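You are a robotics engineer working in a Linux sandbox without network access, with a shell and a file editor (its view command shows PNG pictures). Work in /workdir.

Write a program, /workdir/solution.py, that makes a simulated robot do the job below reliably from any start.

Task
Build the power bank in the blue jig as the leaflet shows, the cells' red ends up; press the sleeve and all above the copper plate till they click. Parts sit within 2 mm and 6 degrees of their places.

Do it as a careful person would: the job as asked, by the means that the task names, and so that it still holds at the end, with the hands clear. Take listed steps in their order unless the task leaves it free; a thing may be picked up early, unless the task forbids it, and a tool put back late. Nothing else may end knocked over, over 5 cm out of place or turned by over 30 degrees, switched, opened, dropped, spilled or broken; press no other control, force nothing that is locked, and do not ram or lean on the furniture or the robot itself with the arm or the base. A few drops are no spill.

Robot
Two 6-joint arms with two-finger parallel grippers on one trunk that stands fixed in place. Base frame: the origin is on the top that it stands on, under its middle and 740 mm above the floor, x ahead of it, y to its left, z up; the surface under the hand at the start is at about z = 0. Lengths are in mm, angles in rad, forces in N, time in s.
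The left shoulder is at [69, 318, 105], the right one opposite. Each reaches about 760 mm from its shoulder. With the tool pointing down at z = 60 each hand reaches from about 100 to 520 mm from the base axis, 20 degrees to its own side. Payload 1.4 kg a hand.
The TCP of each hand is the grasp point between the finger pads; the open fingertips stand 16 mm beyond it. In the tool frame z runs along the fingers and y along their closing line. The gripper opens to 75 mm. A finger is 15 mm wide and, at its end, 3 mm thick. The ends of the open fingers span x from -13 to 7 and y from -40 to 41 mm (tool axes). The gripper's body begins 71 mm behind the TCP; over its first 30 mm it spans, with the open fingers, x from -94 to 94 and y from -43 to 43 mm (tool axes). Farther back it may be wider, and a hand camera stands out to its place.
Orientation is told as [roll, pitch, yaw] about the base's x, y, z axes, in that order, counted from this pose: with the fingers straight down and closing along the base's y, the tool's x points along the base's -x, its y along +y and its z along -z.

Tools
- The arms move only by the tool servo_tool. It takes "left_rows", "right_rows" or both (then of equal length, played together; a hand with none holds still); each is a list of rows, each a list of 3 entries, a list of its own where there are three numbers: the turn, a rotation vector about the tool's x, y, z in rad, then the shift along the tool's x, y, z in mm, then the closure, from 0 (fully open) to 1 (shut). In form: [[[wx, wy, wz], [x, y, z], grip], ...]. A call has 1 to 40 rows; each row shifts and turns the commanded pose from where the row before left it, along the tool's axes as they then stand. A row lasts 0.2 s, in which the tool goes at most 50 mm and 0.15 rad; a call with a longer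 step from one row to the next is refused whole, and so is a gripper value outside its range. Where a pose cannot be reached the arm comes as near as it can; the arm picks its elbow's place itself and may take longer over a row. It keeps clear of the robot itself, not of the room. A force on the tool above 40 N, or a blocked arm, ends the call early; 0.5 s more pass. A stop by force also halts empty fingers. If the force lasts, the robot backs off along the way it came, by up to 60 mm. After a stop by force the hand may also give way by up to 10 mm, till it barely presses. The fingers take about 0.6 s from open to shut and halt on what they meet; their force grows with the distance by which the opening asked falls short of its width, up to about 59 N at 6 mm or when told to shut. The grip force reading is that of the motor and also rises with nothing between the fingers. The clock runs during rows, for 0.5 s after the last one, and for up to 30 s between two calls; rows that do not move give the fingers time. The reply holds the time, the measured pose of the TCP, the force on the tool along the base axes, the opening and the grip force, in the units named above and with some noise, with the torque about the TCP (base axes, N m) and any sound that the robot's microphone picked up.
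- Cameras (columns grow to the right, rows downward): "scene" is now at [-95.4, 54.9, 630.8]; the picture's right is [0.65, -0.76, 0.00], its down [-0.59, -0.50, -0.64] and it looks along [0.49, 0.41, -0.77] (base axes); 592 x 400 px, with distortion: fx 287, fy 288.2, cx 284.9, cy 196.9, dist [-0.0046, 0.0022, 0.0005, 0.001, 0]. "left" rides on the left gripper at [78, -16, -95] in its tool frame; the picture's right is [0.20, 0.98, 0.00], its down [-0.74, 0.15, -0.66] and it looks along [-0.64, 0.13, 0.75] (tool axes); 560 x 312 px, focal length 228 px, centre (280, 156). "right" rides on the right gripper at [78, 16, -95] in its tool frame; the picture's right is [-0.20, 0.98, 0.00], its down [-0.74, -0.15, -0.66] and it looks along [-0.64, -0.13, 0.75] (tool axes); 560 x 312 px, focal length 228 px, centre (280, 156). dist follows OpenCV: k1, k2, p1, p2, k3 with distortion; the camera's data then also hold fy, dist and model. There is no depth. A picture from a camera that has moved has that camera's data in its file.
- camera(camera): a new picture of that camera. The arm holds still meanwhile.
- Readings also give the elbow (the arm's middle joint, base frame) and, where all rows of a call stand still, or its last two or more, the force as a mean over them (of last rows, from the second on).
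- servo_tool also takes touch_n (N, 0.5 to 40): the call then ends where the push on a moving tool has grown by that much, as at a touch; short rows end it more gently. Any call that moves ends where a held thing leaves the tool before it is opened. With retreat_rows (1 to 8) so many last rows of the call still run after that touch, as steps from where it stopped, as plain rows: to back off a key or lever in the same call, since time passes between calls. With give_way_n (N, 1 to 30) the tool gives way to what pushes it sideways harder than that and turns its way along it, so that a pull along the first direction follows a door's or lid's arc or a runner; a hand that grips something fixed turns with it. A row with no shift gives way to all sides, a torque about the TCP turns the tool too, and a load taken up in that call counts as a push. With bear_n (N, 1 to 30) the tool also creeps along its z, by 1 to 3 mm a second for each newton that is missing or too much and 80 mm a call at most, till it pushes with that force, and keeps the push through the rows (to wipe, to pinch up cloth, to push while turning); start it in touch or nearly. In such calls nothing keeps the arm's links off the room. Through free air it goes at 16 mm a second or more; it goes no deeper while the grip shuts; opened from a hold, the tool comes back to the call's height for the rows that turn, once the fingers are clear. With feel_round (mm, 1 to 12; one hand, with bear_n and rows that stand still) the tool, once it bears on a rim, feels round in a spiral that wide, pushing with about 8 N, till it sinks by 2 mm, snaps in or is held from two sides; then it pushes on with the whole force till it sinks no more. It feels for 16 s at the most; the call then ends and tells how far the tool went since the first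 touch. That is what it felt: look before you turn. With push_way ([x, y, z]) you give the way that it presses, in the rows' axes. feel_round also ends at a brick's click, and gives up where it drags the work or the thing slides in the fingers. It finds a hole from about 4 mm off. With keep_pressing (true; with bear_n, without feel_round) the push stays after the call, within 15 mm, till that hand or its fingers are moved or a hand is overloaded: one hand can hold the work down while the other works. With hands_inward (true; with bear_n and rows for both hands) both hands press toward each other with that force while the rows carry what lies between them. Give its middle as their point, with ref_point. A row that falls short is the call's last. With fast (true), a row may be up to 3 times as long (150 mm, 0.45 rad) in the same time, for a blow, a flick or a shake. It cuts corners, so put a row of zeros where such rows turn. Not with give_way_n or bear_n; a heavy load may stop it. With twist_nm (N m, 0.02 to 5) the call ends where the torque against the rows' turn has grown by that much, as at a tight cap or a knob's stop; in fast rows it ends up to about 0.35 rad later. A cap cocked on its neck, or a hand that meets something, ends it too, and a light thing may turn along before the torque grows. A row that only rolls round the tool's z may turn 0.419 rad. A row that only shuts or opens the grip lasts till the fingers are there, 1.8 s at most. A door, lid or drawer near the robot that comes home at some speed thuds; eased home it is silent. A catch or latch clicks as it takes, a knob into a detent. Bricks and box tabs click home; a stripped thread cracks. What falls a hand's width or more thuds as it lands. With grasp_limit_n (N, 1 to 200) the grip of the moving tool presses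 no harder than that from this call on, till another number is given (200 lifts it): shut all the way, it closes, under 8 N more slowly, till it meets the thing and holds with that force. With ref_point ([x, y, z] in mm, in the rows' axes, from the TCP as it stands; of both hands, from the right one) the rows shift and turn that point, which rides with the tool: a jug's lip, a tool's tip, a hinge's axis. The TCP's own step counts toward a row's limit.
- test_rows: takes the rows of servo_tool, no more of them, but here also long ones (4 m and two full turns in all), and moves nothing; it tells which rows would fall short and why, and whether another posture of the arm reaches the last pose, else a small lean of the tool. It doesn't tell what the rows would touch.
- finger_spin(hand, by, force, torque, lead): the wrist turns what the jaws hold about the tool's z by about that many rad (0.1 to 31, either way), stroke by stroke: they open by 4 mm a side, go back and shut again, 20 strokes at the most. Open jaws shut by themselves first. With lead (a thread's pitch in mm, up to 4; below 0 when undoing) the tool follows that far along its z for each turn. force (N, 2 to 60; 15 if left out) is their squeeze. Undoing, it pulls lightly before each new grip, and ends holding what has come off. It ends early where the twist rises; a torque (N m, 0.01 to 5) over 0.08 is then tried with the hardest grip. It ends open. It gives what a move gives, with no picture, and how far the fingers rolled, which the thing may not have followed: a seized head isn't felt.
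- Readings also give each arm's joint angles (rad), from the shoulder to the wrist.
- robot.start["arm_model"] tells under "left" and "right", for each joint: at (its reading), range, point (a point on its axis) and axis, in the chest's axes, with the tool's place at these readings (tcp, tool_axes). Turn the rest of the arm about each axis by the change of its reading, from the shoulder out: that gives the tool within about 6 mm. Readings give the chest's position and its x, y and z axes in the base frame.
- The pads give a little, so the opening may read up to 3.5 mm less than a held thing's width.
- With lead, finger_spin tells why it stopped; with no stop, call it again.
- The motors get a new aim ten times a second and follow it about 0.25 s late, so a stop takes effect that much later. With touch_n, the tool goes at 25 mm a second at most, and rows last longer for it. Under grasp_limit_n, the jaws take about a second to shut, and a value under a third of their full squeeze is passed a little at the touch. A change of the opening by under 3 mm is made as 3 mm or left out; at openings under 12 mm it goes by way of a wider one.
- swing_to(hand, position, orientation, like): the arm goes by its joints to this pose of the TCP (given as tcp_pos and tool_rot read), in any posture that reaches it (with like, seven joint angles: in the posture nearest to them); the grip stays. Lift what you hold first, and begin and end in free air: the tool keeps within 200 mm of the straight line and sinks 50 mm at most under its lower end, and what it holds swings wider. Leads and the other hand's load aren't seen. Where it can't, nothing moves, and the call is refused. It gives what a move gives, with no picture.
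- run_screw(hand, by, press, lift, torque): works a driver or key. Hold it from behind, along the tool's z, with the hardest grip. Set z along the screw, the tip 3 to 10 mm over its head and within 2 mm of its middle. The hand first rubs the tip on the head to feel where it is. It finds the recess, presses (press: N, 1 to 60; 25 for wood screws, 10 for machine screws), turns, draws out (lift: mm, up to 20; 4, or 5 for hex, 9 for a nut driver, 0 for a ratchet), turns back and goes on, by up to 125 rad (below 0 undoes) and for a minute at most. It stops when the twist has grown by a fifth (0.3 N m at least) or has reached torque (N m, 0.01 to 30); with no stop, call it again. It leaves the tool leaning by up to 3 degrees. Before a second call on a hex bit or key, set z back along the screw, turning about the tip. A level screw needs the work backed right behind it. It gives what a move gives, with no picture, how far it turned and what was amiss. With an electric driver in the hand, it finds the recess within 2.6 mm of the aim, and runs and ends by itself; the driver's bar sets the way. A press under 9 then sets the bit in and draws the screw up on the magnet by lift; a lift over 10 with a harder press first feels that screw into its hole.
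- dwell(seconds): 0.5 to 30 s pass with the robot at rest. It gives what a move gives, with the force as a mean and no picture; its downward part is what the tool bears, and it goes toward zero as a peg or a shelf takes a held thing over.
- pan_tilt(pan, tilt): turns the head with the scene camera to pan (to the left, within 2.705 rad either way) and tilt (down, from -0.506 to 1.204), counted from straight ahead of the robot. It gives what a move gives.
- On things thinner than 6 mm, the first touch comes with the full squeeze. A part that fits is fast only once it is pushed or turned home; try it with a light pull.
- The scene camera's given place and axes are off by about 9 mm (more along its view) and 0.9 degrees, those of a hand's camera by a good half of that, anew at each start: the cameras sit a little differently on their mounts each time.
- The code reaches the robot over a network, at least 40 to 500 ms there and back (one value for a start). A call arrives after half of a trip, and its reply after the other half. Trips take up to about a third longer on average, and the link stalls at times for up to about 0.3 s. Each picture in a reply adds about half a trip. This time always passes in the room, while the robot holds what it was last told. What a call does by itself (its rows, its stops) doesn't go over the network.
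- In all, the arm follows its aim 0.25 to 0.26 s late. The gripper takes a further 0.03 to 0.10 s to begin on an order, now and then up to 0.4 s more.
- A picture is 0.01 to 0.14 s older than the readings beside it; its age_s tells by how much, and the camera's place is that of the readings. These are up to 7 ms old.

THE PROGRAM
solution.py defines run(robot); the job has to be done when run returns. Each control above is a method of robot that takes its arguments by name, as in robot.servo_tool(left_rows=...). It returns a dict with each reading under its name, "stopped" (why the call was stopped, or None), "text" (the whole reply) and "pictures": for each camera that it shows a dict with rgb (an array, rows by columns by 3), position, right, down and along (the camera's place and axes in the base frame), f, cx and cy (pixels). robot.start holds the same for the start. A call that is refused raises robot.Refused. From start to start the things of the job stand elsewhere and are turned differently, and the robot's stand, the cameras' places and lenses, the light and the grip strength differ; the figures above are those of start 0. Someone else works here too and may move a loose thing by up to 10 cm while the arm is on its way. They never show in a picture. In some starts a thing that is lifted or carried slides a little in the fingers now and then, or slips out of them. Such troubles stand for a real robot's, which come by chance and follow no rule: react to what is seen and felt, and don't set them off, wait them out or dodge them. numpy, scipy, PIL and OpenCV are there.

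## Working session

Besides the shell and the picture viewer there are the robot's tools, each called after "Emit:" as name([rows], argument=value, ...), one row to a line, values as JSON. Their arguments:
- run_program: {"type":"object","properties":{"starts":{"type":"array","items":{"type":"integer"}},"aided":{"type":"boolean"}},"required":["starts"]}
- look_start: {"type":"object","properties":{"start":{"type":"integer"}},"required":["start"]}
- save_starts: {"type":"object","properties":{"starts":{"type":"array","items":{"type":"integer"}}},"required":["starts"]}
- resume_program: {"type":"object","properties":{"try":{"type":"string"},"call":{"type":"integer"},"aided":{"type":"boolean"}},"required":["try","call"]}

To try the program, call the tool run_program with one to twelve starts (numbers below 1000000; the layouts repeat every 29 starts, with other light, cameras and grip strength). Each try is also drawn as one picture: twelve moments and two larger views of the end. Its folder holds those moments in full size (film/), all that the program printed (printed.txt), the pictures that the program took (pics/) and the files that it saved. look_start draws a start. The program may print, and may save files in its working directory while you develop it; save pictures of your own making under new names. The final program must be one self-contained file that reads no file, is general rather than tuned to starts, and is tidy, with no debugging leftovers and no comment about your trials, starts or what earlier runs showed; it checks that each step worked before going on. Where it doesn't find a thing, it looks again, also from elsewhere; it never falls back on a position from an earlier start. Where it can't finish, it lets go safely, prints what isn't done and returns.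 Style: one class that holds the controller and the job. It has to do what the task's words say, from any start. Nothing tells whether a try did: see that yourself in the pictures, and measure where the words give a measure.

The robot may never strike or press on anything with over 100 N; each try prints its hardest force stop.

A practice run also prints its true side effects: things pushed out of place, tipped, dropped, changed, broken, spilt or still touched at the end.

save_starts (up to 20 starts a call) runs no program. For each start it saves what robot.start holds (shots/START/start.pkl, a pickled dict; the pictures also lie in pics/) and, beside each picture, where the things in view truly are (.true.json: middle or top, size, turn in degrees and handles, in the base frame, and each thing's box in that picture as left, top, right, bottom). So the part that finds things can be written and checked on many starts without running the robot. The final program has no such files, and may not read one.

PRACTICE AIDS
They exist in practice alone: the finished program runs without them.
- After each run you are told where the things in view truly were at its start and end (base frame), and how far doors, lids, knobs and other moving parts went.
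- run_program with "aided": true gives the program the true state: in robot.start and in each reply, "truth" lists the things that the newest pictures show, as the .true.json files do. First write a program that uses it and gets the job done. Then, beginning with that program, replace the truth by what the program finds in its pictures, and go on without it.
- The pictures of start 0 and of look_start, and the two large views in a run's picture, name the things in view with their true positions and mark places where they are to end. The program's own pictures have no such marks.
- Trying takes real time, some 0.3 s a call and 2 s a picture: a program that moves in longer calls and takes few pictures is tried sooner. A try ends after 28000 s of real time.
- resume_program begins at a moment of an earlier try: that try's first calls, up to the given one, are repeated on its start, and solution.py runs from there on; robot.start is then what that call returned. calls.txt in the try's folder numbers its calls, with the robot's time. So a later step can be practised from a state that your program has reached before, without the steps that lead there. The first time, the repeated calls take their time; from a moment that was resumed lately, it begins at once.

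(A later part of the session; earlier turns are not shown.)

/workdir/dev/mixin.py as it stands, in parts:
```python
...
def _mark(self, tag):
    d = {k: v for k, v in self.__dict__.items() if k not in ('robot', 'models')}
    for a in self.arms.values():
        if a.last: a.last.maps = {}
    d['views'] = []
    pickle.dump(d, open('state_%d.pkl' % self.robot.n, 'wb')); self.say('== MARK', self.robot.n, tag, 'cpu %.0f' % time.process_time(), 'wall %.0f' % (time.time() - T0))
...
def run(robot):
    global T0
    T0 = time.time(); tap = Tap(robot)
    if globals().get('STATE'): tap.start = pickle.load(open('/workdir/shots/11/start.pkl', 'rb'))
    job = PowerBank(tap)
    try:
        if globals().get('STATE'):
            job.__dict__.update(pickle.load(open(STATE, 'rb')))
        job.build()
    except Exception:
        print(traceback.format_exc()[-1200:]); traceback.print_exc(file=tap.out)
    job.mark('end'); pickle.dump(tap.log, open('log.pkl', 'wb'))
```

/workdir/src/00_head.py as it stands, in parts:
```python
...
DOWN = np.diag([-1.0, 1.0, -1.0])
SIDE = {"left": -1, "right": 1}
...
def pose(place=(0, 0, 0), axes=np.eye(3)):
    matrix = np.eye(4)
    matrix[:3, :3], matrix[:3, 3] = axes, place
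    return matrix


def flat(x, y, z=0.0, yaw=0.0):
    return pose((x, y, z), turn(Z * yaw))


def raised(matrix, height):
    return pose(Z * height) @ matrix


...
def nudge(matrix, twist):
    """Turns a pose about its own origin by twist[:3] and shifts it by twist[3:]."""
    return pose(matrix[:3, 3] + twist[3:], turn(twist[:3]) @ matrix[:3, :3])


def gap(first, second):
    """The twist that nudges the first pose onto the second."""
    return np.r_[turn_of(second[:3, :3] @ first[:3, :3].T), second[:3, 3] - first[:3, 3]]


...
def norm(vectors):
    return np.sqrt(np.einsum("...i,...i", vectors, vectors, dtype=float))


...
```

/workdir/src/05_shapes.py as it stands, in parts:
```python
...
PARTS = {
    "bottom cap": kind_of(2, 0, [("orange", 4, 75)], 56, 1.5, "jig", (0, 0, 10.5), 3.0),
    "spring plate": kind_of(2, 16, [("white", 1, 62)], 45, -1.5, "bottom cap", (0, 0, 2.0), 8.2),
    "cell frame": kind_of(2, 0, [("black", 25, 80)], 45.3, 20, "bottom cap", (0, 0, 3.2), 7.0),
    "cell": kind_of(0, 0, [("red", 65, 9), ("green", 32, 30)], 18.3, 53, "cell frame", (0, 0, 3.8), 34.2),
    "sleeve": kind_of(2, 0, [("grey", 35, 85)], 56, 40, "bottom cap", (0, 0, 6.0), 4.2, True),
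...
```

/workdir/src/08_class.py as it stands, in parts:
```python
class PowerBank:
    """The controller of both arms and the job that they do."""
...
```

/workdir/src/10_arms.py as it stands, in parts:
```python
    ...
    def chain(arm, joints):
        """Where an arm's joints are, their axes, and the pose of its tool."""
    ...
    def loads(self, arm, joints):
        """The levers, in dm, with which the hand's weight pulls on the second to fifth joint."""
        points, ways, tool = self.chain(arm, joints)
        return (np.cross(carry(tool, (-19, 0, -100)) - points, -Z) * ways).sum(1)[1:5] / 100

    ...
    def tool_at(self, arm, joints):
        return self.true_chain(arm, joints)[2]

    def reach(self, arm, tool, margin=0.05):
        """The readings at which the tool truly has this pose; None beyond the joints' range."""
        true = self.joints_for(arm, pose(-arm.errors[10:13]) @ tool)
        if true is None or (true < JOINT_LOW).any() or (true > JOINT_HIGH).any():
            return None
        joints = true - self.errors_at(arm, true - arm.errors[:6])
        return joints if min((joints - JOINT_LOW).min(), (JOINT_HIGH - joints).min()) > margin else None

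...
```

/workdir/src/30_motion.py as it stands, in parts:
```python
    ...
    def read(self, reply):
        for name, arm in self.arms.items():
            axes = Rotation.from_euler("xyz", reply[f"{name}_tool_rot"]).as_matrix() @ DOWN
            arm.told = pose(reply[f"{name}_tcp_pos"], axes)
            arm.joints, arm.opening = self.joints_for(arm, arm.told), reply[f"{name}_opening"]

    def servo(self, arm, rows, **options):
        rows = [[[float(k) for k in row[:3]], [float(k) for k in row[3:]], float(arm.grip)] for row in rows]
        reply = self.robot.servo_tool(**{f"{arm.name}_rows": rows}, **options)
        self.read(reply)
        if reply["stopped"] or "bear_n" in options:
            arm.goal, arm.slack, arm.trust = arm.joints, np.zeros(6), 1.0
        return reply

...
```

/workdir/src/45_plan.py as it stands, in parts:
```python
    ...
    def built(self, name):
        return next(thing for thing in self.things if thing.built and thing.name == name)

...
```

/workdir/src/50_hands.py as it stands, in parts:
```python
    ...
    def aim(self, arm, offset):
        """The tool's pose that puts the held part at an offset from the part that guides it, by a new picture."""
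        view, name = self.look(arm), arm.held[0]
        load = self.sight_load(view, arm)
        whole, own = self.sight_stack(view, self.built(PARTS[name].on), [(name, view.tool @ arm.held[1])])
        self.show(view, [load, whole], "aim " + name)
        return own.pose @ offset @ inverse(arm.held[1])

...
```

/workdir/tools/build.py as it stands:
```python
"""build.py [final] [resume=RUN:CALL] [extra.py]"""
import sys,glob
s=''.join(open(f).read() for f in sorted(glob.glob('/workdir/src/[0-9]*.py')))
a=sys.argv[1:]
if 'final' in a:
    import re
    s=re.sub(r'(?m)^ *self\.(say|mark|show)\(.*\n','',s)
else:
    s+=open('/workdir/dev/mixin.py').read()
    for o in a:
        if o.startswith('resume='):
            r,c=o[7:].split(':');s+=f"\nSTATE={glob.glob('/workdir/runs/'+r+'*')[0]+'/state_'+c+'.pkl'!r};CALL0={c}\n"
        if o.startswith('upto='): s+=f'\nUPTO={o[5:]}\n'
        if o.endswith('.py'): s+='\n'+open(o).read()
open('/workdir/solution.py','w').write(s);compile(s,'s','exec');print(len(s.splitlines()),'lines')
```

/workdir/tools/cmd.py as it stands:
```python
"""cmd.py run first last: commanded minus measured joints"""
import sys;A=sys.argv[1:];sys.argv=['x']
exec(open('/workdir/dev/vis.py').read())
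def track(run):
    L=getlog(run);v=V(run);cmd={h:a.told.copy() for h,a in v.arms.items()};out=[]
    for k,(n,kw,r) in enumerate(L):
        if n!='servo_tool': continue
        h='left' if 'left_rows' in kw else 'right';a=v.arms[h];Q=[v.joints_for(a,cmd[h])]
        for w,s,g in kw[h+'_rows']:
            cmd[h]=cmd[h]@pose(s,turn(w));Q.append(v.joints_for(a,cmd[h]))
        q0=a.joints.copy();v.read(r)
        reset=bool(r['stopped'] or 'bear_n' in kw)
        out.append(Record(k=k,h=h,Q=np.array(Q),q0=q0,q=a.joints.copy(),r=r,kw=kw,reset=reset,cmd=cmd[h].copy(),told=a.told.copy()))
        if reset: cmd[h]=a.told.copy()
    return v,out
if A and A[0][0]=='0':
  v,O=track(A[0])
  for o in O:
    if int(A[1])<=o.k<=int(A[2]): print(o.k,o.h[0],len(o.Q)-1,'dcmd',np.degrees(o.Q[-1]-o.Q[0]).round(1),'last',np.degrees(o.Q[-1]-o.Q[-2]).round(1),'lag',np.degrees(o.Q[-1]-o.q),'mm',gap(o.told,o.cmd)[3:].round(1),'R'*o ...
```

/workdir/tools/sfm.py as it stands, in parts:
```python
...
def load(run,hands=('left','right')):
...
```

```bash
cd /workdir; grep -v PIC runs/015_start31/log.txt | cut -c1-300
```

```text
  load cell frame 0.77 0.74 537 [-0.02 -0.02 -0.   -0.03  0.01  0.03]
  stack 0.44 396 [-0.   -0.01 -0.44 -0.94  0.    0.75] bottom cap 0.36 180 [-0.   -0.   -0.01 -0.07 -0.18 -0.  ]
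T 0 off [0. 0.] tool [ 0.03  0.06  0.04 -0.14] lag [1.32 0.46 0.54] hover [ 0.08 -1.38 -0.49  9.11] down [ 0.14 -2.65 -0.77  8.64] [1.6, -4.1, 6.4]
T 1 off [-0.  0.] tool [-0.19  0.43 -0.06 -0.16] lag [ 0.76  0.65 -1.1 ] hover [ 0.24 -1.2  -0.58 10.76] down [ 0.25 -3.71 -0.88  8.76] [2.1, -3.3, 7.3]
T 2 off [-0. -0.] tool [ 0.24  0.51  0.01 -0.06] lag [ 0.23  1.29 -2.13] hover [-0.14 -0.74 -1.29 11.7 ] down [-0.13 -2.51 -1.73  8.85] [1.7, -4.1, 7.8]
T 3 off [ 0.98 -0.27] tool [ 0.14  1.22  0.61 -0.3 ] lag [ 0.1   1.21 -0.62] hover [-0.   -0.35 -2.08 10.43] down [-0.03 -1.84 -2.44  8.88] [3.2, -6.1, 8.1]
T 4 off [ 0.15 -1.42] tool [ 0.03  0.49  0.07 -0.21] lag [ 0.33  0.98 -0.81] hover [-0.05 -0.68 -2.46 10.53] down [ 0.03 -2.5  -3.1   8.98] [3.5, -3.7, 6.1]
T 5 off [0.76 0.11] tool [ 0.3   1.36  0.52 -0.39] lag [-0.06  0.03  0.2 ] hover [-0.22 -0.55 -0.43  9.7 ] down [-0.19 -2.26 -0.56  8.9 ] [1.7, -3.3, 6.0]
T 6 off [-0.51  0.87] tool [ 0.44  0.28  0.59 -0.22] lag [ 1.24 -0.32  0.34] hover [-0.59 -2.04  0.6   9.38] down [-0.5  -3.26 -1.12  8.63] [2.6, -2.9, 7.0]
T 7 off [-0.59 -0.14] tool [ 0.11  0.33  0.58 -0.11] lag [ 1.47  0.16 -0.07] hover [-0.12 -2.41 -0.87  9.69] down [-0.06 -4.11 -2.13  8.82] [2.9, -4.7, 7.6]
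T 8 off [-1.1  -0.29] tool [ 0.03 -0.07  0.17 -0.28] lag [ 1.8   1.02 -0.18] hover [-0.03 -2.83 -1.47  9.96] down [ 0.02 -4.49 -1.5   8.79] [3.0, -5.0, 7.5]
T 9 off [-0.89 -0.71] tool [ 0.39 -0.19  0.82 -0.08] lag [ 3.14 -0.48  0.65] hover [-0.38 -3.85 -1.04  8.94] down [-0.33 -5.48 -2.34  8.19] [2.3, -4.7, 6.4]
T 10 off [ 0.75 -0.66] tool [ 0.51  1.09  1.06 -0.35] lag [ 2.45 -0.54 -0.88] hover [-0.47 -2.8  -1.16 10.74] down [-0.34 -4.08 -1.87  8.65] [-4.4, 4.7, 2.1]
T 11 off [-0.04  1.44] tool [ 0.46  1.35  1.05 -0.19] lag [ 1.69  0.25 -1.  ] hover [-0.4  -3.09  0.15 10.7 ] down [-0.41 -4.82 -0.57  8.41] [2.4, -4.9, 7.3]
T 12 off [1.38 0.67] tool [ 0.29  0.34  0.22 -0.53] lag [ 2.45  0.5  -0.12] hover [-0.38 -1.41 -0.04 10.16] down [-0.24 -1.33 -0.25  5.32] [1.0, -3.5, 5.6]
T 13 off [ 0.12 -0.67] tool [ 0.33  0.35  0.5  -0.42] lag [2.44 0.35 0.95] hover [-0.32 -2.67 -1.51  8.98] down [-0.28 -4.72 -2.32  8.62] [3.5, -5.2, 7.2]
T 14 off [-1.02  1.41] tool [ 0.73 -0.1  -0.1   0.02] lag [3.31 0.45 0.66] hover [-0.7  -4.24  1.07  8.83] down [-0.67 -5.95  0.29  8.21] [2.0, -4.2, 7.8]
T 15 off [ 0.05 -1.15] tool [ 0.37 -0.46  0.21 -0.25] lag [ 3.47  1.2  -1.25] hover [-0.39 -2.97 -2.55 11.01] down [-0.32 -4.91 -2.72  8.35] [2.9, -3.7, 8.2]
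   #206 l n=2 {'bear_n': 8, 'feel_round': 5} pos [255.0, 5.6, 50.2] F [2.6, 1.6, 11.9] op 44.8  {'the left tool went since the first touch': [0.4, -0.5, -0.2]}
F 5 (2, 0.5) [ 0.11 -1.   -0.24  8.1 ] [-0.28 -3.63 -2.61  1.03] 17.8
every row is in reach
 up25 [ 0.39 -1.09 -0.18 -3.89 -2.46  3.74]
 swing [-0.28 -0.3  -0.52  0.42 -0.82  0.07] [-0.23 -1.02  3.6 ] 20.1 None
   #212 l n=2 {'bear_n': 8, 'feel_round': 5} pos [258.0, 6.5, 52.4] F [-1.4, 2.2, 10.0] op 44.8  {'the left tool went since the first touch': [0.4, 0.8, -3.4]}
F 5 (-1, -2) [-0.12 -1.6  -2.36  8.1 ] [ 0.34 -0.61 -1.72  3.16] 17.3
every row is in reach
 up25 [-0.55  0.13  0.51  1.45 -4.72  9.71]
 swing [-0.05 -1.    0.1  -0.07  0.37 -0.21] [1.57 0.28 5.5 ] 19.7 None
   #218 l n=2 {'bear_n': 8, 'feel_round': 8} pos [258.0, 7.5, 48.6] F [-1.0, 2.6, 11.9] op 44.8  {'the left tool went since the first touch': [-0.2, -1.3, -3.4]}
F 8 (2, 0.5) [0.11 1.81 1.84 4.69] [ 0.22 -0.54 -0.88 -0.58] 17.1
every row is in reach
 up25 [ 3.2   1.16  0.07  0.08 -2.64  1.29]
 swing [-0.1  -0.71  0.47 -0.85 -0.23  0.08] [ 0.77 -1.52  1.7 ] 19.6 None
   #224 l n=2 {'bear_n': 8, 'feel_round': 8} pos [256.3, 8.3, 48.9] F [2.9, -3.7, 11.0] op 44.8  {'the left tool went since the first touch': [-1.6, 1.5, -3.9]}
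F 8 (-1, -2) [-0.18 -1.1  -1.86  7.2 ] [-0.29 -2.32  0.05 -0.22] 17.8
every row is in reach
 up25 [ 1.12 -1.21 -0.08 -3.35  2.09  6.42]
 swing [-0.16 -0.09 -0.38  0.36 -0.51 -0.1 ] [-0.23 -0.52  2.  ] 20.2 None
   #230 l n=2 {'bear_n': 8, 'feel_round': 12} pos [260.6, 5.9, 51.9] F [0.5, 0.5, 12.2] op 44.8  {'the left tool went since the first touch': [0.9, -1.9, -1.5]}
F 12 (2, 0.5) [0.05 3.38 1.42 7.52] [ 0.35  1.92 -2.34  2.74] 17.3
every row is in reach
 up25 [-0.29 -1.41  0.23  0.34 -3.84  6.39]
 swing [-0.24 -0.35 -0.4   0.34 -0.9  -0.18] [-0.53 -1.12  3.4 ] 19.7 None
   #236 l n=2 {'bear_n': 8, 'feel_round': 12} pos [256.2, 4.9, 47.0] F [1.0, 5.4, 11.5] op 44.8  {'the left tool went since the first touch': [0.0, -0.2, -1.4]}
F 12 (-1, -2) [-0.07 -0.4  -1.08  6.63] [ 0.21 -2.34 -3.5  -2.18] 17.8
every row is in reach
 up25 [ 3.18  0.12  0.27 -2.22 -3.64  1.93]
 swing [-0.26 -0.72  0.43 -0.37 -0.71 -0.2 ] [-0.33 -0.12  2.1 ] 20.2 None
   #242 l n=15 {'touch_n': 3} pos [263.0, 10.4, 72.0] F [0.6, -1.1, -0.3] op 44.8 stopped in row 2 (left hand): the force on the tool changed by as much as was asked; the commanded pose now lies on the row's line, as far along as the tool got 
touch 3 [ 0.87 -0.15  0.05  4.41  2.05 22.84]
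 up10 [ 0.53  0.03  0.05  4.51  1.26 30.01]
   #246 l n=15 {'touch_n': 6} pos [260.1, 8.4, 84.0] F [-0.2, 1.1, -1.6] op 44.8 stopped in row 2 (left hand): the force on the tool changed by as much as was asked; the commanded pose now lies on the row's line, as far along as the tool got 
touch 6 [-0.37  0.66  0.05  1.52  0.12 34.77]
 up10 [-0.42  0.55 -0.    2.32 -0.59 43.46]
   #250 l n=15 {'touch_n': 10} pos [260.7, 7.2, 56.9] F [-1.3, 0.5, 0.5] op 44.8 stopped in row 15 (left hand): the force on the tool changed by as much as was asked; the commanded pose now lies on the row's line, as far along as the tool got 
touch 10 [-0.15  0.14  0.05  2.08 -1.04  7.67]
 up10 [ 0.08  0.03 -0.18  2.18 -1.98 15.17]
```

```bash
cd /workdir && python - <<'E'
p='dev/mixin.py'; s=open(p).read()
s=s.replace("if k not in ('robot', 'models')}","if k not in ('robot', 'models', 'say')}").replace("job.mark('end'); pickle.dump(tap.log, open('log.pkl', 'wb'))","pickle.dump(tap.log, open('log.pkl', 'wb')); job.mark('end')")
open(p,'w').write(s)
E
cat > /tmp/k.py <<'E'
import sys; sys.argv=['x']
exec(open('/workdir/tools/cmd.py').read())
import matplotlib
E
python /tmp/k.py 2>&1 | tail -1
cat > /tmp/k.py <<'E'
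import sys; sys.argv=['x']
exec(open('/workdir/tools/cmd.py').read())
for run in ('013_start29','013_start31','012_start54','011_start35'):
  v,O=track(run)
  for h in SIDE:
    R=[]
    for o in O:
        if o.h!=h: continue
        if o.reset: break
        a=v.arms[h];P,W,T=v.chain(a,o.q);J=np.c_[W,np.cross(W,T[:3,3]-P)/1000]
        tau=J@np.r_[o.r[h+'_moment'],o.r[h+'_force']]
        d=np.diff(o.Q,axis=0);s=np.zeros(6)
        R.append(np.r_[np.degrees(o.Q[-1]-o.q),tau,v.loads(a,o.q)])
    R=np.array(R)
    if len(R)<12: continue
    print(run,h,len(R))
    for j in range(6):
        A=np.c_[R[:,6+j],np.ones(len(R))];c=np.linalg.lstsq(A,R[:,j],rcond=None)[0]
        print('  J%d lag mean %.2f sd %.2f | tau sd %.3f | deg/Nm %.2f off %.2f res %.2f corr %.2f'%(j+1,R[:,j].mean(),R[:,j].std(),R[:,6+j].std(),c[0],c[1],(A@c-R[:,j]).std(),np.corrcoef(R[:,j],R[:,6+j])[0,1]))
E
python /tmp/k.py
```

```text
ModuleNotFoundError: No module named 'matplotlib'
013_start29 left 29
  J1 lag mean -0.00 sd 0.36 | tau sd 0.227 | deg/Nm -0.37 off -0.02 res 0.35 corr -0.24
  J2 lag mean 0.07 sd 0.42 | tau sd 0.672 | deg/Nm 0.03 off 0.07 res 0.42 corr 0.05
  J3 lag mean 0.02 sd 0.32 | tau sd 1.369 | deg/Nm -0.11 off 0.01 res 0.28 corr -0.47
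  J4 lag mean -0.16 sd 0.33 | tau sd 0.969 | deg/Nm 0.05 off -0.16 res 0.33 corr 0.15
  J5 lag mean 0.08 sd 0.40 | tau sd 0.156 | deg/Nm 0.77 off 0.07 res 0.38 corr 0.30
  J6 lag mean 0.09 sd 0.28 | tau sd 0.153 | deg/Nm -0.40 off 0.08 res 0.27 corr -0.22
013_start31 left 53
  J1 lag mean -0.13 sd 0.44 | tau sd 0.238 | deg/Nm -0.30 off -0.13 res 0.43 corr -0.16
  J2 lag mean -0.01 sd 0.33 | tau sd 0.989 | deg/Nm -0.12 off -0.03 res 0.30 corr -0.35
  J3 lag mean -0.05 sd 0.46 | tau sd 1.639 | deg/Nm -0.12 off -0.08 res 0.42 corr -0.42
  J4 lag mean 0.07 sd 0.45 | tau sd 1.142 | deg/Nm 0.11 off 0.08 res 0.43 corr 0.29
  J5 lag mean -0.06 sd 0.44 | tau sd 0.165 | deg/Nm 0.18 off -0.06 res 0.44 corr 0.07
  J6 lag mean -0.13 sd 0.31 | tau sd 0.128 | deg/Nm 0.41 off -0.14 res 0.31 corr 0.17
013_start31 right 25
  J1 lag mean 0.09 sd 0.26 | tau sd 0.428 | deg/Nm 0.17 off 0.08 res 0.25 corr 0.28
  J2 lag mean 0.01 sd 0.33 | tau sd 0.669 | deg/Nm -0.14 off 0.00 res 0.31 corr -0.30
  J3 lag mean 0.10 sd 0.39 | tau sd 1.430 | deg/Nm -0.12 off 0.08 res 0.35 corr -0.46
  J4 lag mean -0.20 sd 0.32 | tau sd 0.932 | deg/Nm 0.15 off -0.19 res 0.29 corr 0.44
  J5 lag mean -0.07 sd 0.22 | tau sd 0.246 | deg/Nm -0.50 off -0.07 res 0.19 corr -0.55
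  J6 lag mean 0.04 sd 0.24 | tau sd 0.146 | deg/Nm 0.42 off 0.04 res 0.23 corr 0.26
012_start54 left 17
  J1 lag mean 0.02 sd 0.39 | tau sd 0.495 | deg/Nm -0.41 off 0.01 res 0.33 corr -0.52
  J2 lag mean -0.11 sd 0.26 | tau sd 0.760 | deg/Nm -0.10 off -0.12 res 0.24 corr -0.30
  J3 lag mean 0.27 sd 0.24 | tau sd 1.519 | deg/Nm -0.06 off 0.26 res 0.22 corr -0.40
  J4 lag mean -0.21 sd 0.23 | tau sd 1.015 | deg/Nm 0.04 off -0.21 res 0.23 corr 0.15
  J5 lag mean 0.11 sd 0.41 | tau sd 0.279 | deg/Nm 0.78 off 0.09 res 0.35 corr 0.53
  J6 lag mean -0.00 sd 0.29 | tau sd 0.175 | deg/Nm -0.37 off -0.01 res 0.29 corr -0.22
012_start54 right 37
  J1 lag mean -0.24 sd 0.64 | tau sd 0.474 | deg/Nm 0.19 off -0.23 res 0.64 corr 0.14
  J2 lag mean -0.07 sd 0.31 | tau sd 0.864 | deg/Nm 0.00 off -0.07 res 0.31 corr 0.00
  J3 lag mean -0.09 sd 0.47 | tau sd 1.781 | deg/Nm 0.01 off -0.09 res 0.47 corr 0.03
  J4 lag mean 0.14 sd 0.39 | tau sd 1.326 | deg/Nm -0.03 off 0.14 res 0.39 corr -0.11
  J5 lag mean -0.28 sd 0.67 | tau sd 0.202 | deg/Nm -1.12 off -0.23 res 0.63 corr -0.34
  J6 lag mean -0.09 sd 0.36 | tau sd 0.232 | deg/Nm -0.22 off -0.09 res 0.36 corr -0.14
011_start35 left 20
  J1 lag mean -0.05 sd 0.43 | tau sd 0.447 | deg/Nm 0.11 off -0.02 res 0.43 corr 0.12
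  J2 lag mean -0.03 sd 0.54 | tau sd 0.478 | deg/Nm -0.84 off -0.12 res 0.37 corr -0.74
  J3 lag mean 0.37 sd 0.60 | tau sd 1.154 | deg/Nm 0.31 off 0.49 res 0.49 corr 0.59
  J4 lag mean -0.36 sd 0.42 | tau sd 0.851 | deg/Nm -0.26 off -0.42 res 0.35 corr -0.53
  J5 lag mean -0.10 sd 0.37 | tau sd 0.285 | deg/Nm -0.42 off -0.06 res 0.35 corr -0.32
  J6 lag mean -0.05 sd 0.39 | tau sd 0.119 | deg/Nm -0.13 off -0.05 res 0.39 corr -0.04
```

```bash
cd /workdir && cat dev/exp_motion.py; python tools/cmd.py 009_start11 0 400 2>/dev/null | head -70 | cut -c1-200
```

```text
def run(robot):
    b=Bot(robot);H=('left','right');rs=np.random.RandomState(0)
    cmd={h:ik(h,*b.pose(h)) for h in H};D=[]
    def play(paths,tag,hold=0):
        rows={}
        for h in H:
            P=[fk(h,q) for q in [cmd[h]]+list(paths[h])]
            rows[h+'_rows']=[[list(map(float,Rot.from_matrix(A[1].T@B[1]).as_rotvec())),list(map(float,A[1].T@(B[0]-A[0]))),0] for A,B in zip(P,P[1:])]+[[[0,0,0],[0,0,0],0]]*hold
            cmd[h]=paths[h][-1]
        r=b.call('servo_tool',**rows)
        D.append((tag,{h:(cmd[h].copy(),ik(h,*b.pose(h)),r[h+'_force']) for h in H},r['stopped'],r['clock']))
    def to(q,n,tag,hold=0): play({h:[cmd[h]+(q[h]-cmd[h])*(i+1)/n for i in range(n)] for h in H},tag,hold)
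    def by(d,n,tag,hold=0): to({h:cmd[h]+d for h in H},n,tag,hold)
    d=np.radians
    to({h:ik(h,[260,-SG[h]*300,170],tool(0,.3)) for h in H},30,'go')
    for k,(p,yaw,tilt) in enumerate([([250,130,150],-1.4,.3),([330,300,140],0.3,.2)]):
        Q={h:ik(h,[p[0],-SG[h]*p[1],p[2]],tool(-SG[h]*yaw,tilt)) for h in H}
        to({h:Q[h]-d(2) for h in H},30,'go');to(Q,4,f'A{k}')
        for i in range(6): by(d(.05),1,f'A{k}')
        for i in range(22): by(-d(.1),1,f'A{k}')
        for i in range(10): by(d(.25),1,f'A{k}')
        for n,hold in ((1,0),(4,0),(4,3),(10,0)):
            for i in range(4):
                e=rs.randn(6)*d(.3);s=1 if i%2 else -1
                to({h:Q[h]+e-s*d(2) for h in H},2,'x');to({h:Q[h]+e for h in H},n,f'B{k} {n} {hold} {s}',hold)
        for i in range(6):
            e=rs.randn(6)*d(.3)
            play({h:[Q[h]+e+d(a)*(-1)**(j//2) for j,a in enumerate(np.repeat([1.5,1.1,.8,.6,.45,.3,.2,.1,0],2))] for h in H},f'C{k}')
        for i in range(3): by(0,5,f'D{k}')
    pickle.dump(D,open('D.pkl','wb'))
```

```bash
cd /workdir && python - <<'E'
import pickle,numpy as np
np.set_printoptions(precision=2,suppress=True,linewidth=200)
for run in ('009_start11','009_start41'):
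    D=pickle.load(open(f'runs/{run}/D.pkl','rb'))
    if run.endswith('11'):
      for tag,d,s,t in D:
        if tag in('A0','C0','D0'): print(tag,' | '.join(str(np.degrees(d[h][0]-d[h][1])) for h in ('left','right')),d['left'][2])
    for h in ('left','right'):
      for k in '01':
        for pre in ('B%s 1'%k,'B%s 10'%k,'C'+k):
            for sg in ((' 1',' -1') if pre[0]=='B' else ('',)):
                L=np.degrees([d[h][0]-d[h][1] for tag,d,s,t in D if (tag==pre or tag==pre+' 0'+sg)])
                if h=='left' and (pre[0]=='C' or '10' in pre): print(run[-2:],h,pre+sg,L.mean(0),L.std(0))
E
```

```text
A0 [ 0.09 -0.03  0.36 -0.06  0.5   0.31] | [0.28 0.33 0.14 0.34 0.67 0.49] [-1.6, 1.1, -1.0]
A0 [ 0.14 -0.01  0.44 -0.04  0.59  0.36] | [0.19 0.1  0.14 0.16 0.39 0.03] [-0.7, 0.5, -0.7]
A0 [0.09 0.06 0.31 0.11 0.52 0.22] | [0.12 0.14 0.22 0.16 0.28 0.07] [4.0, -0.6, 2.5]
A0 [0.2  0.05 0.4  0.1  0.68 0.35] | [0.06 0.22 0.05 0.18 0.16 0.17] [0.7, -0.1, 0.3]
A0 [ 0.11 -0.09  0.24 -0.08  0.41  0.21] | [0.14 0.23 0.13 0.2  0.34 0.26] [5.6, -3.4, 4.7]
A0 [ 0.12 -0.11  0.2  -0.05  0.49  0.15] | [0.   0.15 0.02 0.06 0.08 0.  ] [-0.2, 1.8, -0.2]
A0 [ 0.09 -0.01  0.18  0.03  0.52  0.12] | [0.08 0.2  0.02 0.15 0.32 0.19] [3.4, -1.0, 1.9]
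A0 [ 0.01 -0.12  0.09 -0.07  0.43  0.04] | [ 0.05 -0.1   0.06 -0.04  0.23  0.07] [0.8, 0.8, -1.3]
A0 [-0.01 -0.18 -0.03 -0.04  0.32 -0.01] | [-0.08 -0.17 -0.05 -0.09  0.03 -0.07] [-0.6, 0.9, -1.6]
A0 [-0.16 -0.29 -0.08 -0.17  0.21 -0.16] | [-0.13 -0.17 -0.1  -0.1  -0.01 -0.17] [-0.1, -0.1, -0.1]
A0 [ 0.05 -0.33  0.   -0.3   0.31  0.  ] | [-0.22 -0.24 -0.19 -0.1  -0.19 -0.39] [-1.1, -0.4, -0.7]
A0 [-0.01 -0.31  0.01 -0.38  0.27 -0.11] | [-0.17 -0.3  -0.03 -0.16 -0.15 -0.3 ] [-0.2, 0.1, -0.4]
A0 [-0.17 -0.58  0.28 -0.53  0.06 -0.3 ] | [ 0.01 -0.07 -0.15 -0.03  0.   -0.02] [-0.6, -1.3, -0.7]
A0 [-0.15 -0.51  0.33 -0.36  0.07  0.1 ] | [-0.14 -0.11 -0.2  -0.05 -0.14 -0.26] [5.1, -4.9, 3.2]
A0 [-0.08 -0.48  0.3  -0.45 -0.1  -0.11] | [-0.16 -0.23 -0.08 -0.22 -0.23 -0.26] [1.2, -1.9, -0.2]
A0 [-0.09 -0.45  0.17 -0.5  -0.2  -0.15] | [ 0.06 -0.2  -0.19 -0.16 -0.03 -0.22] [0.5, -0.3, 0.0]
A0 [ 0.17 -0.4   0.12 -0.52  0.01 -0.08] | [-0.13 -0.43  0.06 -0.33 -0.21  0.06] [0.1, -0.8, -0.7]
A0 [-0.12 -0.49  0.3  -0.63 -0.15 -0.03] | [ 0.14 -0.03 -0.19 -0.22  0.02  0.08] [3.7, -1.7, 2.1]
A0 [ 0.15 -0.27  0.2  -0.57  0.08  0.11] | [-0.15 -0.18  0.07 -0.26 -0.26 -0.02] [0.1, -1.5, 0.1]
A0 [-0.2  -0.25  0.03 -0.43 -0.29 -0.18] | [-0.07 -0.07 -0.01 -0.19 -0.3  -0.14] [3.9, -1.3, 2.2]
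A0 [ 0.09 -0.36  0.03 -0.49  0.1  -0.11] | [-0.22 -0.14 -0.09 -0.13 -0.36 -0.23] [0.5, -1.0, -0.2]
A0 [ 0.09 -0.47  0.15 -0.61 -0.13 -0.2 ] | [ 0.05 -0.18 -0.13 -0.1  -0.12 -0.09] [-2.3, 0.1, -5.3]
A0 [ 0.18 -0.39  0.18 -0.52  0.19  0.08] | [-0.03 -0.29  0.01 -0.24 -0.26 -0.16] [0.8, -0.6, 0.8]
A0 [ 0.21 -0.46  0.23 -0.58  0.01  0.15] | [-0.13 -0.41  0.01 -0.38 -0.29  0.1 ] [3.1, -2.9, 3.0]
A0 [-0.11 -0.51  0.47 -0.55 -0.17 -0.17] | [ 0.03 -0.16 -0.07 -0.22 -0.14  0.09] [4.0, -2.2, 4.3]
A0 [ 0.08 -0.52  0.35 -0.55 -0.1  -0.1 ] | [-0.12 -0.2  -0.2  -0.17 -0.26 -0.1 ] [-1.2, -0.4, 0.1]
A0 [ 0.26 -0.26  0.17 -0.24  0.09  0.1 ] | [ 0.12 -0.19 -0.16 -0.07  0.02 -0.  ] [1.7, -2.5, 1.4]
A0 [ 0.16 -0.4   0.15 -0.38 -0.01  0.  ] | [ 0.21 -0.25 -0.2  -0.18 -0.08  0.16] [-1.7, 0.7, -2.2]
A0 [-0.17 -0.34  0.1  -0.39 -0.25  0.09] | [ 0.22 -0.1  -0.19 -0.12  0.14  0.28] [2.8, -0.4, 1.7]
A0 [ 0.1  -0.02  0.33 -0.14  0.12  0.35] | [ 0.32  0.17 -0.09  0.13  0.35  0.43] [1.2, -0.2, 0.6]
A0 [0.12 0.2  0.09 0.12 0.11 0.04] | [ 0.21  0.3  -0.07  0.15  0.35  0.39] [0.0, 1.4, 0.7]
A0 [0.23 0.19 0.29 0.01 0.23 0.22] | [ 0.2   0.36 -0.04  0.19  0.32  0.5 ] [3.4, -1.3, 4.6]
A0 [0.4  0.09 0.29 0.11 0.37 0.3 ] | [ 0.18  0.39 -0.01  0.19  0.29  0.3 ] [-5.4, 2.6, -4.8]
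A0 [0.42 0.13 0.34 0.15 0.45 0.59] | [ 0.24  0.47 -0.16  0.28  0.39  0.53] [0.9, 0.1, 0.7]
A0 [0.44 0.16 0.17 0.09 0.56 0.62] | [0.04 0.48 0.02 0.35 0.12 0.26] [5.0, -2.5, 4.5]
A0 [0.23 0.3  0.18 0.15 0.18 0.38] | [0.21 0.07 0.2  0.05 0.19 0.32] [0.3, 0.7, 0.3]
A0 [0.36 0.13 0.39 0.02 0.35 0.58] | [0.12 0.32 0.15 0.03 0.22 0.35] [-1.1, 2.7, 0.3]
A0 [0.47 0.18 0.05 0.13 0.48 0.32] | [0.08 0.41 0.04 0.25 0.15 0.05] [-4.0, 1.4, -2.4]
A0 [0.26 0.07 0.21 0.08 0.38 0.31] | [ 0.33  0.43 -0.13  0.31  0.35  0.29] [3.9, -1.1, 3.5]
C0 [ 0.39 -0.07 -0.02 -0.22  0.34  0.48] | [ 0.27  0.19 -0.15 -0.06  0.16  0.53] [0.2, -1.4, 0.7]
C0 [ 0.19  0.06  0.12 -0.22  0.12  0.32] | [ 0.26  0.35 -0.12 -0.05  0.02  0.35] [1.6, -1.8, 1.7]
C0 [ 0.3   0.01  0.07 -0.2   0.2   0.45] | [ 0.35  0.18 -0.26  0.    0.15  0.23] [0.7, -0.4, 1.9]
C0 [ 0.3   0.15 -0.03 -0.32  0.11  0.27] | [ 0.25  0.29 -0.18 -0.09  0.09  0.46] [-5.0, 3.2, -5.6]
C0 [ 0.26  0.29 -0.16 -0.05  0.26  0.38] | [ 0.26  0.47 -0.44  0.07  0.05  0.38] [0.7, 0.0, 0.1]
C0 [ 0.15  0.04 -0.05 -0.24  0.08  0.03] | [ 0.07  0.24 -0.13 -0.03 -0.07  0.23] [-0.4, 0.0, -1.0]
D0 [ 0.15  0.04 -0.05 -0.24  0.08  0.03] | [ 0.07  0.24 -0.13 -0.03 -0.07  0.23] [-0.2, -0.5, -1.4]
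D0 [ 0.15  0.04 -0.03 -0.26  0.08  0.03] | [ 0.07  0.24 -0.13 -0.03 -0.07  0.23] [0.0, -0.1, -0.7]
D0 [ 0.15  0.04 -0.03 -0.26  0.08  0.03] | [ 0.07  0.24 -0.13 -0.03 -0.07  0.23] [-0.7, 0.1, -0.7]
11 left B0 10 1 [0.4  0.18 0.2  0.1  0.45 0.47] [0.03 0.03 0.01 0.14 0.   0.08]
11 left B0 10 -1 [ 0.01 -0.2  -0.34 -0.35 -0.26 -0.13] [0.02 0.   0.02 0.1  0.03 0.11]
11 left C0 [ 0.26  0.08 -0.01 -0.21  0.18  0.32] [0.08 0.11 0.09 0.08 0.09 0.15]
11 left B1 10 1 [0.19 0.23 0.05 0.42 0.35 0.42] [0.09 0.03 0.01 0.05 0.21 0.12]
11 left B1 10 -1 [-0.17 -0.24 -0.44  0.05 -0.21 -0.08] [0.01 0.1  0.01 0.06 0.08 0.12]
11 left C1 [-0.09 -0.03 -0.22  0.18 -0.03  0.05] [0.04 0.07 0.08 0.11 0.07 0.08]
41 left B0 10 1 [ 0.5   0.36 -0.01  0.16  0.32  0.44] [0.16 0.03 0.06 0.08 0.02 0.05]
41 left B0 10 -1 [ 0.02 -0.29 -0.12 -0.47 -0.27 -0.06] [0.11 0.1  0.2  0.02 0.07 0.19]
41 left C0 [ 0.34  0.07 -0.09 -0.18  0.13  0.4 ] [0.07 0.05 0.09 0.1  0.06 0.1 ]
41 left B1 10 1 [ 0.18  0.2  -0.01  0.29  0.17  0.25] [0.16 0.15 0.15 0.12 0.14 0.12]
41 left B1 10 -1 [-0.09 -0.35 -0.17 -0.19 -0.18 -0.06] [0.05 0.01 0.   0.06 0.17 0.13]
41 left C1 [ 0.   -0.06 -0.16  0.15 -0.12  0.07] [0.09 0.09 0.18 0.12 0.14 0.14]
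```

```bash
cd /workdir && cat > dev/e2.py <<'E'
D=np.array([57.3,57.3,57.3,1,1,1])
def build(self):
    arm=self.busy;name=arm.held[0];part=PARTS[name];sup=self.built(part.on)
    now=self.tool_at(arm,arm.joints)@arm.held[1]
    offset=min((pose(part.seat)@flat(0,0,0,k*np.pi) for k in (0,1)),key=lambda o:norm(gap(sup.pose@o,now)[:3]))
    rng=np.random.default_rng(1);at=lambda:self.tool_at(arm,arm.joints)
    tool=self.aim(arm,offset);say=self.say;S=Record(cmd=None);LOG=[]
    def swing(q):
        T=self.chain(arm,q)[2];S.cmd=q
        r=self.robot.swing_to(hand=arm.name,position=T[:3,3].tolist(),orientation=Rotation.from_matrix(T[:3,:3]@DOWN).as_euler('xyz').tolist(),like=np.insert(q,2,0).tolist());self.read(r);return r
    def play(path):
        P=[self.chain(arm,q)[2] for q in [S.cmd]+list(path)];S.cmd=path[-1]
        return self.servo(arm,[(gap(a,b).reshape(2,3)@a[:3,:3]).ravel() for a,b in zip(P,P[1:])])
    def note(tag,r,t):
        LOG.append((tag,S.cmd.copy(),arm.joints.copy(),np.r_[r[arm.name+'_moment'],r[arm.name+'_force']],r['clock']))
        say(tag,np.degrees(S.cmd-arm.joints),(gap(t,at())*D)[2:],r[arm.name+'_force'])
    Q=lambda t,h:self.reach(arm,raised(t,h),0)
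    W=np.radians([1,1,-1,1,-1,1]);E=8.6
    for k in range(5):
        swing(Q(tool,E+12));note('swing',swing(Q(tool,E+4)),tool)
    def dith(q,amps,rep): return [q+W*a*(-1)**j for j,a in enumerate(amps) for _ in range(rep)]
    for tag,amps,rep in (('d1',[.8,.65,.5,.4,.3,.2,.1,0],1),('d2',[.6,.45,.3,.15,0],2)):
      for k in range(9):
        play([Q(tool,E+7)]*2);self.say=lambda *a:None;tool=self.aim(arm,offset);self.say=say
        note(tag,play(dith(Q(tool,E+5),amps,rep)),tool)
        note('  near',play([Q(tool,h) for h in (E+3,E+1)]),tool)
        note('  down',play([Q(tool,h) for h in (E-1,E-3,E-5,E-7)]),tool)
    for k in range(12):
        if gap(tool,at())[5]<E-2.5: break
        play([Q(tool,E+7)]*2);note('x',play(dith(Q(pose((*rng.normal(0,.5,2),0))@tool,E+4),[.6,.45,.3,.15,0],2)+[Q(tool,h) for h in (E+1,E-1,E-3,E-5,E-7)]),tool)
    else: return
    for tw in [(0,0,0,0,0,-z) for z in (3,8,15,22,30,22)]+[(0,0,0,x,y,-22) for x,y in ((5,0),(-5,0),(0,5),(0,-5),(0,0))]+[(x,y,z,0,0,-22) for x,y,z in ((2,0,0),(-2,0,0),(0,2,0),(0,-2,0),(0,0,3),(0,0,-3),(0,0,0))]+[(0,0,0,0,0,-z) for z in (12,4,0)]:
        q=self.reach(arm,nudge(tool,np.array(tw)/D),0);note('press '+str(tw),play([(q+S.cmd)/2]+[q]*5),tool)
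    pickle.dump(LOG,open('L.pkl','wb'))
PowerBank.build=build
E
python tools/build.py resume=013_start31:137 dev/e2.py
```

```text
1761 lines
```

Emit:
resume_program(try="013_start31", call=137)

```text
start 31: the program ran to its end; ended at 463 s after 125 calls; force stops 0; side effects: pw frame is still touched; picture: runs/016_start31/film.png
truly, at the start (base frame, mm): bottom cap middle [337.0, 18.0, 5.0], turned -94.0 degrees; spring plate middle [242.0, -183.0, 18.0], turned -84.0 degrees; cell frame middle [357.0, 307.0, 38.0], turned 88.0 degrees; round cell middle [347.0, 193.0, 33.0], turned 12.0 degrees; round cell middle [139.0, -66.0, 33.0], turned -118.0 degrees; round cell middle [98.0, 138.0, 33.0], turned 143.0 degrees; round cell middle [167.0, 326.0, 33.0], turned -171.0 degrees; round cell middle [427.0, 268.0, 33.0], turned -83.0 degrees; round cell middle [390.0, 166.0, 33.0], turned -14.0 degrees; round cell middle [349.0, 147.0, 33.0], turned -80.0 degrees; round cell middle [190.0, -36.0, 33.0], turned 170.0 degrees; copper contact plate middle [319.0, -175.0, 21.0], turned -84.0 degrees; outer sleeve middle [460.0, 175.0, 33.0], turned -90.0 degrees; charging board middle [397.0, -167.0, 21.0], turned -84.0 degrees; charge indicator middle [171.0, -191.0, 6.0], turned 48.0 degrees; torch module middle [330.0, -83.0, 6.0], turned -32.0 degrees
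truly, at the end (base frame, mm): bottom cap middle [260.0, 10.0, 17.0], turned -90.0 degrees; spring plate middle [260.0, 11.0, 17.0], turned -90.0 degrees; cell frame middle [257.0, 8.0, 60.0], turned -90.0 degrees; round cell middle [347.0, 193.0, 33.0], turned 12.0 degrees; round cell middle [139.0, -66.0, 33.0], turned -118.0 degrees; round cell middle [98.0, 138.0, 33.0], turned 143.0 degrees; round cell middle [390.0, 166.0, 33.0], turned -14.0 degrees; round cell middle [349.0, 147.0, 33.0], turned -80.0 degrees; round cell middle [190.0, -36.0, 33.0], turned 170.0 degrees; copper contact plate middle [319.0, -175.0, 21.0], turned -84.0 degrees; outer sleeve middle [460.0, 175.0, 33.0], turned -90.0 degrees; charging board middle [397.0, -167.0, 21.0], turned -84.0 degrees; charge indicator middle [171.0, -191.0, 6.0], turned 48.0 degrees; button cap middle [465.0, -150.0, 5.0], turned -135.0 degrees; top cap middle [443.0, -18.0, 13.0], turned -98.0 degrees; port cover middle [405.0, -262.0, 20.0], turned -84.0 degrees
```

```bash
cd /workdir; grep -v PIC runs/016_start31/log.txt | cut -c1-200
```

```text
  load cell frame 0.77 0.75 536 [-0.02 -0.02 -0.   -0.02  0.01  0.02]
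  stack 0.44 396 [-0.01 -0.01 -0.45 -0.93 -0.01  0.72] bottom cap 0.37 180 [-0.   -0.   -0.01 -0.08 -0.18 -0.  ]
swing [-0.16 -0.02  0.06 -0.07  0.01  0.02] [-0.18 -0.79 -0.55 12.74] [0.0, -0.2, -0.6]
swing [-0.04 -0.03  0.35 -0.3   0.04  0.02] [-0.06 -0.1  -0.55 13.93] [1.1, -1.3, 1.4]
swing [-0.12  0.02  0.14 -0.14  0.04  0.06] [-0.18 -0.59 -0.54 13.34] [1.0, -1.0, 1.2]
swing [-0.04 -0.03  0.21 -0.17  0.04  0.03] [-0.06 -0.1  -0.45 13.34] [-0.2, -1.3, 1.9]
swing [-0.01 -0.04  0.26 -0.17 -0.01  0.06] [-0.06  0.3  -0.45 13.44] [1.1, -4.0, 3.6]
d1 [ 0.02  0.14 -0.4   0.32  0.03  0.1 ] [-0.08 -0.19  0.45 12.69] [-0.6, 1.5, -1.0]
  near [ 0.01  0.12  0.42 -0.43  0.06  0.09] [-0.08  0.1  -0.35 12.08] [0.5, 0.8, -0.6]
  down [-0.05  0.49  1.17 -1.4   0.03  0.03] [-0.08 -0.11 -0.54  9.68] [1.7, -2.9, 4.2]
d1 [-0.22 -0.31  0.41 -0.07 -0.1  -0.  ] [-0.22 -0.15 -1.87 13.4 ] [-0.6, -0.1, -0.1]
  near [-0.25 -0.06  0.4  -0.42 -0.03 -0.03] [-0.22 -1.14 -0.97 11.01] [1.9, -2.8, 2.2]
  down [-0.16  0.45  1.12 -1.28 -0.07 -0.  ] [-0.16 -0.36 -0.95  9.2 ] [2.1, -3.1, 5.0]
d1 [-0.11 -0.33  0.    0.02  0.04 -0.09] [-0.02 -0.8  -0.33 11.67] [0.3, -1.2, -0.4]
  near [-0.07 -0.18  0.32 -0.34 -0.03 -0.05] [-0.02 -0.31 -0.22  9.97] [1.1, -2.8, 1.7]
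  down [-0.08  0.6   0.91 -1.25 -0.02 -0.07] [-0.02 -0.52 -0.09  9.26] [0.9, -2.8, 5.5]
d1 [-0.05 -0.26 -0.19  0.34  0.09 -0.07] [ 0.02 -0.39 -0.57 11.15] [0.8, -1.1, -0.6]
  near [ 0.09 -0.01  0.17 -0.11  0.06  0.01] [ 0.08  0.5  -0.06 10.25] [4.3, -8.8, 3.8]
  down [-0.13  0.38  1.26 -1.48 -0.01 -0.09] [-0.04 -0.5  -0.75  9.45] [3.5, -4.8, 5.8]
d1 [-0.04 -0.16 -0.25  0.15  0.08  0.1 ] [-0.14 -0.7   0.37 11.65] [-0.1, 0.6, 0.3]
  near [-0.04  0.1   0.01 -0.21  0.04  0.1 ] [-0.14 -0.6   0.48 10.35] [0.9, -1.6, -0.3]
  down [-0.06  0.61  0.73 -1.14  0.1   0.08] [-0.14 -0.82  0.2   8.54] [-0.6, -0.5, 5.4]
d1 [-0.06 -0.07 -0.09  0.35  0.01  0.01] [-0.07  0.15 -1.05 12.64] [2.5, -3.9, 0.2]
  near [-0.06 -0.06  0.31 -0.22  0.05  0.01] [-0.07 -0.14 -0.75 10.54] [0.7, 0.1, 1.3]
  down [-0.14  0.46  1.18 -1.34  0.07 -0.08] [-0.07 -0.65 -1.13  9.44] [2.5, -3.8, 5.8]
d1 [-0.07 -0.1  -0.36  0.33  0.03 -0.1 ] [ 0.03 -0.75  0.13 11.47] [-2.4, 4.0, -1.7]
  near [-0.14  0.03  0.14 -0.1   0.02 -0.18] [ 0.04 -0.76 -0.76 10.36] [-0.4, -0.8, 0.2]
  down [-0.21  0.61  0.94 -1.13 -0.11 -0.13] [-0.08 -0.68 -0.94  9.36] [0.7, -2.2, 4.7]
d1 [-0.24  0.07 -0.15  0.05 -0.11 -0.2 ] [-0.04 -1.32 -0.29 13.51] [-2.1, 1.9, -1.8]
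  near [-0.22  0.05  0.46 -0.3  -0.04 -0.13] [-0.09 -0.64 -1.58 11.79] [-0.6, 0.5, 0.8]
  down [-0.39  0.34  1.26 -1.48 -0.1  -0.24] [-0.15 -1.73 -1.48  9.2 ] [3.5, -6.2, 8.3]
d1 [-0.15 -0.23  0.27 -0.12 -0.1  -0.06] [-0.09 -0.22 -0.9  13.37] [-0.4, -0.8, -0.1]
  near [-0.17 -0.04  0.23 -0.28 -0.1  -0.09] [-0.09 -0.72 -0.39 10.48] [0.7, -2.1, 1.3]
  down [-0.21  0.55  1.03 -1.36 -0.05 -0.07] [-0.14 -1.03 -0.57  9.47] [1.1, -1.0, 3.7]
d2 [-0.22 -0.17  0.04  0.24 -0.16 -0.28] [ 0.06 -0.41 -1.45 12.66] [-0.4, -0.4, 0.3]
  near [-0.18 -0.1   0.14 -0.09 -0.12 -0.24] [ 0.06 -0.7  -0.65  9.67] [0.7, -0.8, 0.7]
  down [-0.17  0.24  1.4  -1.58 -0.06 -0.23] [ 0.06 -0.6  -0.94  9.16] [3.4, -7.1, 8.6]
d2 [-0.24 -0.08 -0.07  0.21  0.08  0.02] [-0.26 -1.19 -1.35 12.72] [-0.3, 1.6, -0.5]
  near [-0.24  0.03  0.14 -0.11  0.08  0.02] [-0.26 -1.29 -1.14 10.32] [-0.9, -0.3, 1.6]
  down [-0.29  0.5   1.06 -1.29  0.07 -0.03] [-0.26 -1.5  -1.33  9.22] [3.3, -4.5, 4.3]
d2 [-0.22 -0.4   0.15 -0.11  0.27 -0.05] [-0.17 -1.87 -1.1  11.82] [0.1, -1.3, -0.9]
  near [-0.19 -0.27  0.43 -0.37  0.23 -0.14] [-0.05 -1.48 -1.29  9.82] [3.1, -4.1, 1.7]
  down [-0.27  0.42  1.21 -1.48  0.18 -0.22] [-0.05 -1.89 -1.37  9.42] [3.7, -4.6, 7.6]
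d2 [-0.18  0.13 -0.66  0.45  0.13  0.08] [-0.26 -1.79  0.23 11.61] [0.4, 0.2, -1.2]
  near [-0.24  0.18  0.11 -0.12  0.08  0.02] [-0.25 -1.31 -1.06 11.1 ] [-0.6, -0.5, 0.7]
  down [-0.28  0.81  0.67 -1.    0.   -0.03] [-0.25 -1.52 -0.84  9.4 ] [2.0, -3.8, 5.4]
d2 [-0.38 -0.02 -0.26  0.23  0.01 -0.11] [-0.27 -2.22 -1.05 12.39] [-1.2, 1.5, 0.0]
  near [-0.34  0.13  0.   -0.04  0.1  -0.06] [-0.27 -2.03 -1.23 10.38] [1.2, -0.8, -0.2]
  down [-0.39  0.49  1.05 -1.34  0.03 -0.12] [-0.27 -2.13 -1.43  9.18] [2.0, -3.2, 5.7]
d2 [-0.36 -0.18  0.12  0.07  0.06 -0.33] [-0.03 -1.89 -1.98 12.97] [-0.3, -0.3, -0.1]
  near [-0.34 -0.04  0.39 -0.33  0.06 -0.31] [-0.03 -1.89 -1.68 10.97] [0.3, -0.6, 1.1]
  down [-0.46  0.26  1.37 -1.55 -0.03 -0.43] [-0.03 -2.29 -1.98  9.17] [3.1, -4.7, 5.2]
d2 [-0.45 -0.12 -0.09  0.19 -0.01 -0.19] [-0.26 -2.24 -1.79 12.49] [-1.7, 2.3, -0.7]
  near [-0.44 -0.    0.35 -0.35 -0.01 -0.18] [-0.26 -2.24 -1.69 11.09] [0.7, -0.4, 0.4]
  down [-0.45  0.55  0.96 -1.18 -0.01 -0.19] [-0.26 -2.26 -1.77  9.08] [0.6, -1.8, 2.9]
d2 [-0.44  0.06 -0.26  0.4   0.07 -0.11] [-0.33 -2.25 -1.96 12.66] [2.3, -4.8, 2.3]
  near [-0.53  0.19 -0.34  0.15 -0.05 -0.15] [-0.39 -3.13 -0.97  9.38] [-0.5, 1.4, 1.4]
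  down [-0.47  0.71  0.69 -1.05  0.03 -0.14] [-0.33 -2.75 -1.34  8.96] [1.7, -3.2, 5.8]
d2 [-0.42 -0.21 -0.09 -0.    0.04 -0.37] [-0.05 -2.82 -0.95 12.03] [-0.1, 0.5, -1.8]
  near [-0.29 -0.07  0.01 -0.02  0.11 -0.3 ] [ 0.01 -2.04 -1.03  9.22] [2.1, -3.6, 3.6]
  down [-0.37  0.65  0.76 -1.14  0.06 -0.38] [ 0.01 -2.55 -1.01  8.92] [0.8, -1.4, 5.0]
x [-0.47  0.62  0.81 -1.1  -0.04 -0.19] [-0.28 -2.45 -1.51  8.92] [2.1, -4.8, 5.3]
x [-0.58  0.76  0.64 -0.84  0.03 -0.36] [-0.22 -3.16 -2.3   8.91] [1.1, -3.8, 4.7]
x [-0.42  0.51  0.98 -1.15 -0.04 -0.32] [-0.11 -2.06 -1.81  8.91] [1.3, -1.9, 5.0]
x [-0.59  0.59  0.83 -1.04  0.12 -0.37] [-0.22 -3.45 -2.4   8.71] [1.3, -3.5, 5.1]
x [-0.59  0.23  1.31 -1.51 -0.09 -0.48] [-0.11 -2.94 -2.23  8.82] [1.9, -2.9, 4.6]
x [-0.62  0.35  1.11 -1.39  0.07 -0.28] [-0.34 -3.54 -2.22  8.62] [2.8, -2.9, 5.9]
x [-0.73  0.44  0.99 -1.28  0.05 -0.51] [-0.22 -4.24 -2.51  8.62] [1.0, -3.8, 5.3]
x [-0.66  0.55  0.81 -1.19  0.13 -0.44] [-0.22 -4.24 -2.01  8.52] [1.3, -1.3, 4.3]
x [-0.75  0.2   1.34 -1.62  0.11 -0.35] [-0.39 -4.33 -2.72  8.72] [3.3, -6.7, 6.5]
x [-0.75  0.56  0.83 -1.27  0.1  -0.53] [-0.22 -4.83 -2.11  8.72] [1.7, -2.8, 4.4]
x [-0.64  0.42  1.03 -1.34  0.23 -0.31] [-0.34 -4.14 -2.41  8.61] [1.7, -3.5, 5.4]
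x [-0.64  0.28  1.21 -1.38  0.23 -0.36] [-0.28 -3.84 -2.91  8.5 ] [2.0, -3.2, 5.2]
== MARK 262 end cpu 4 wall 367
```

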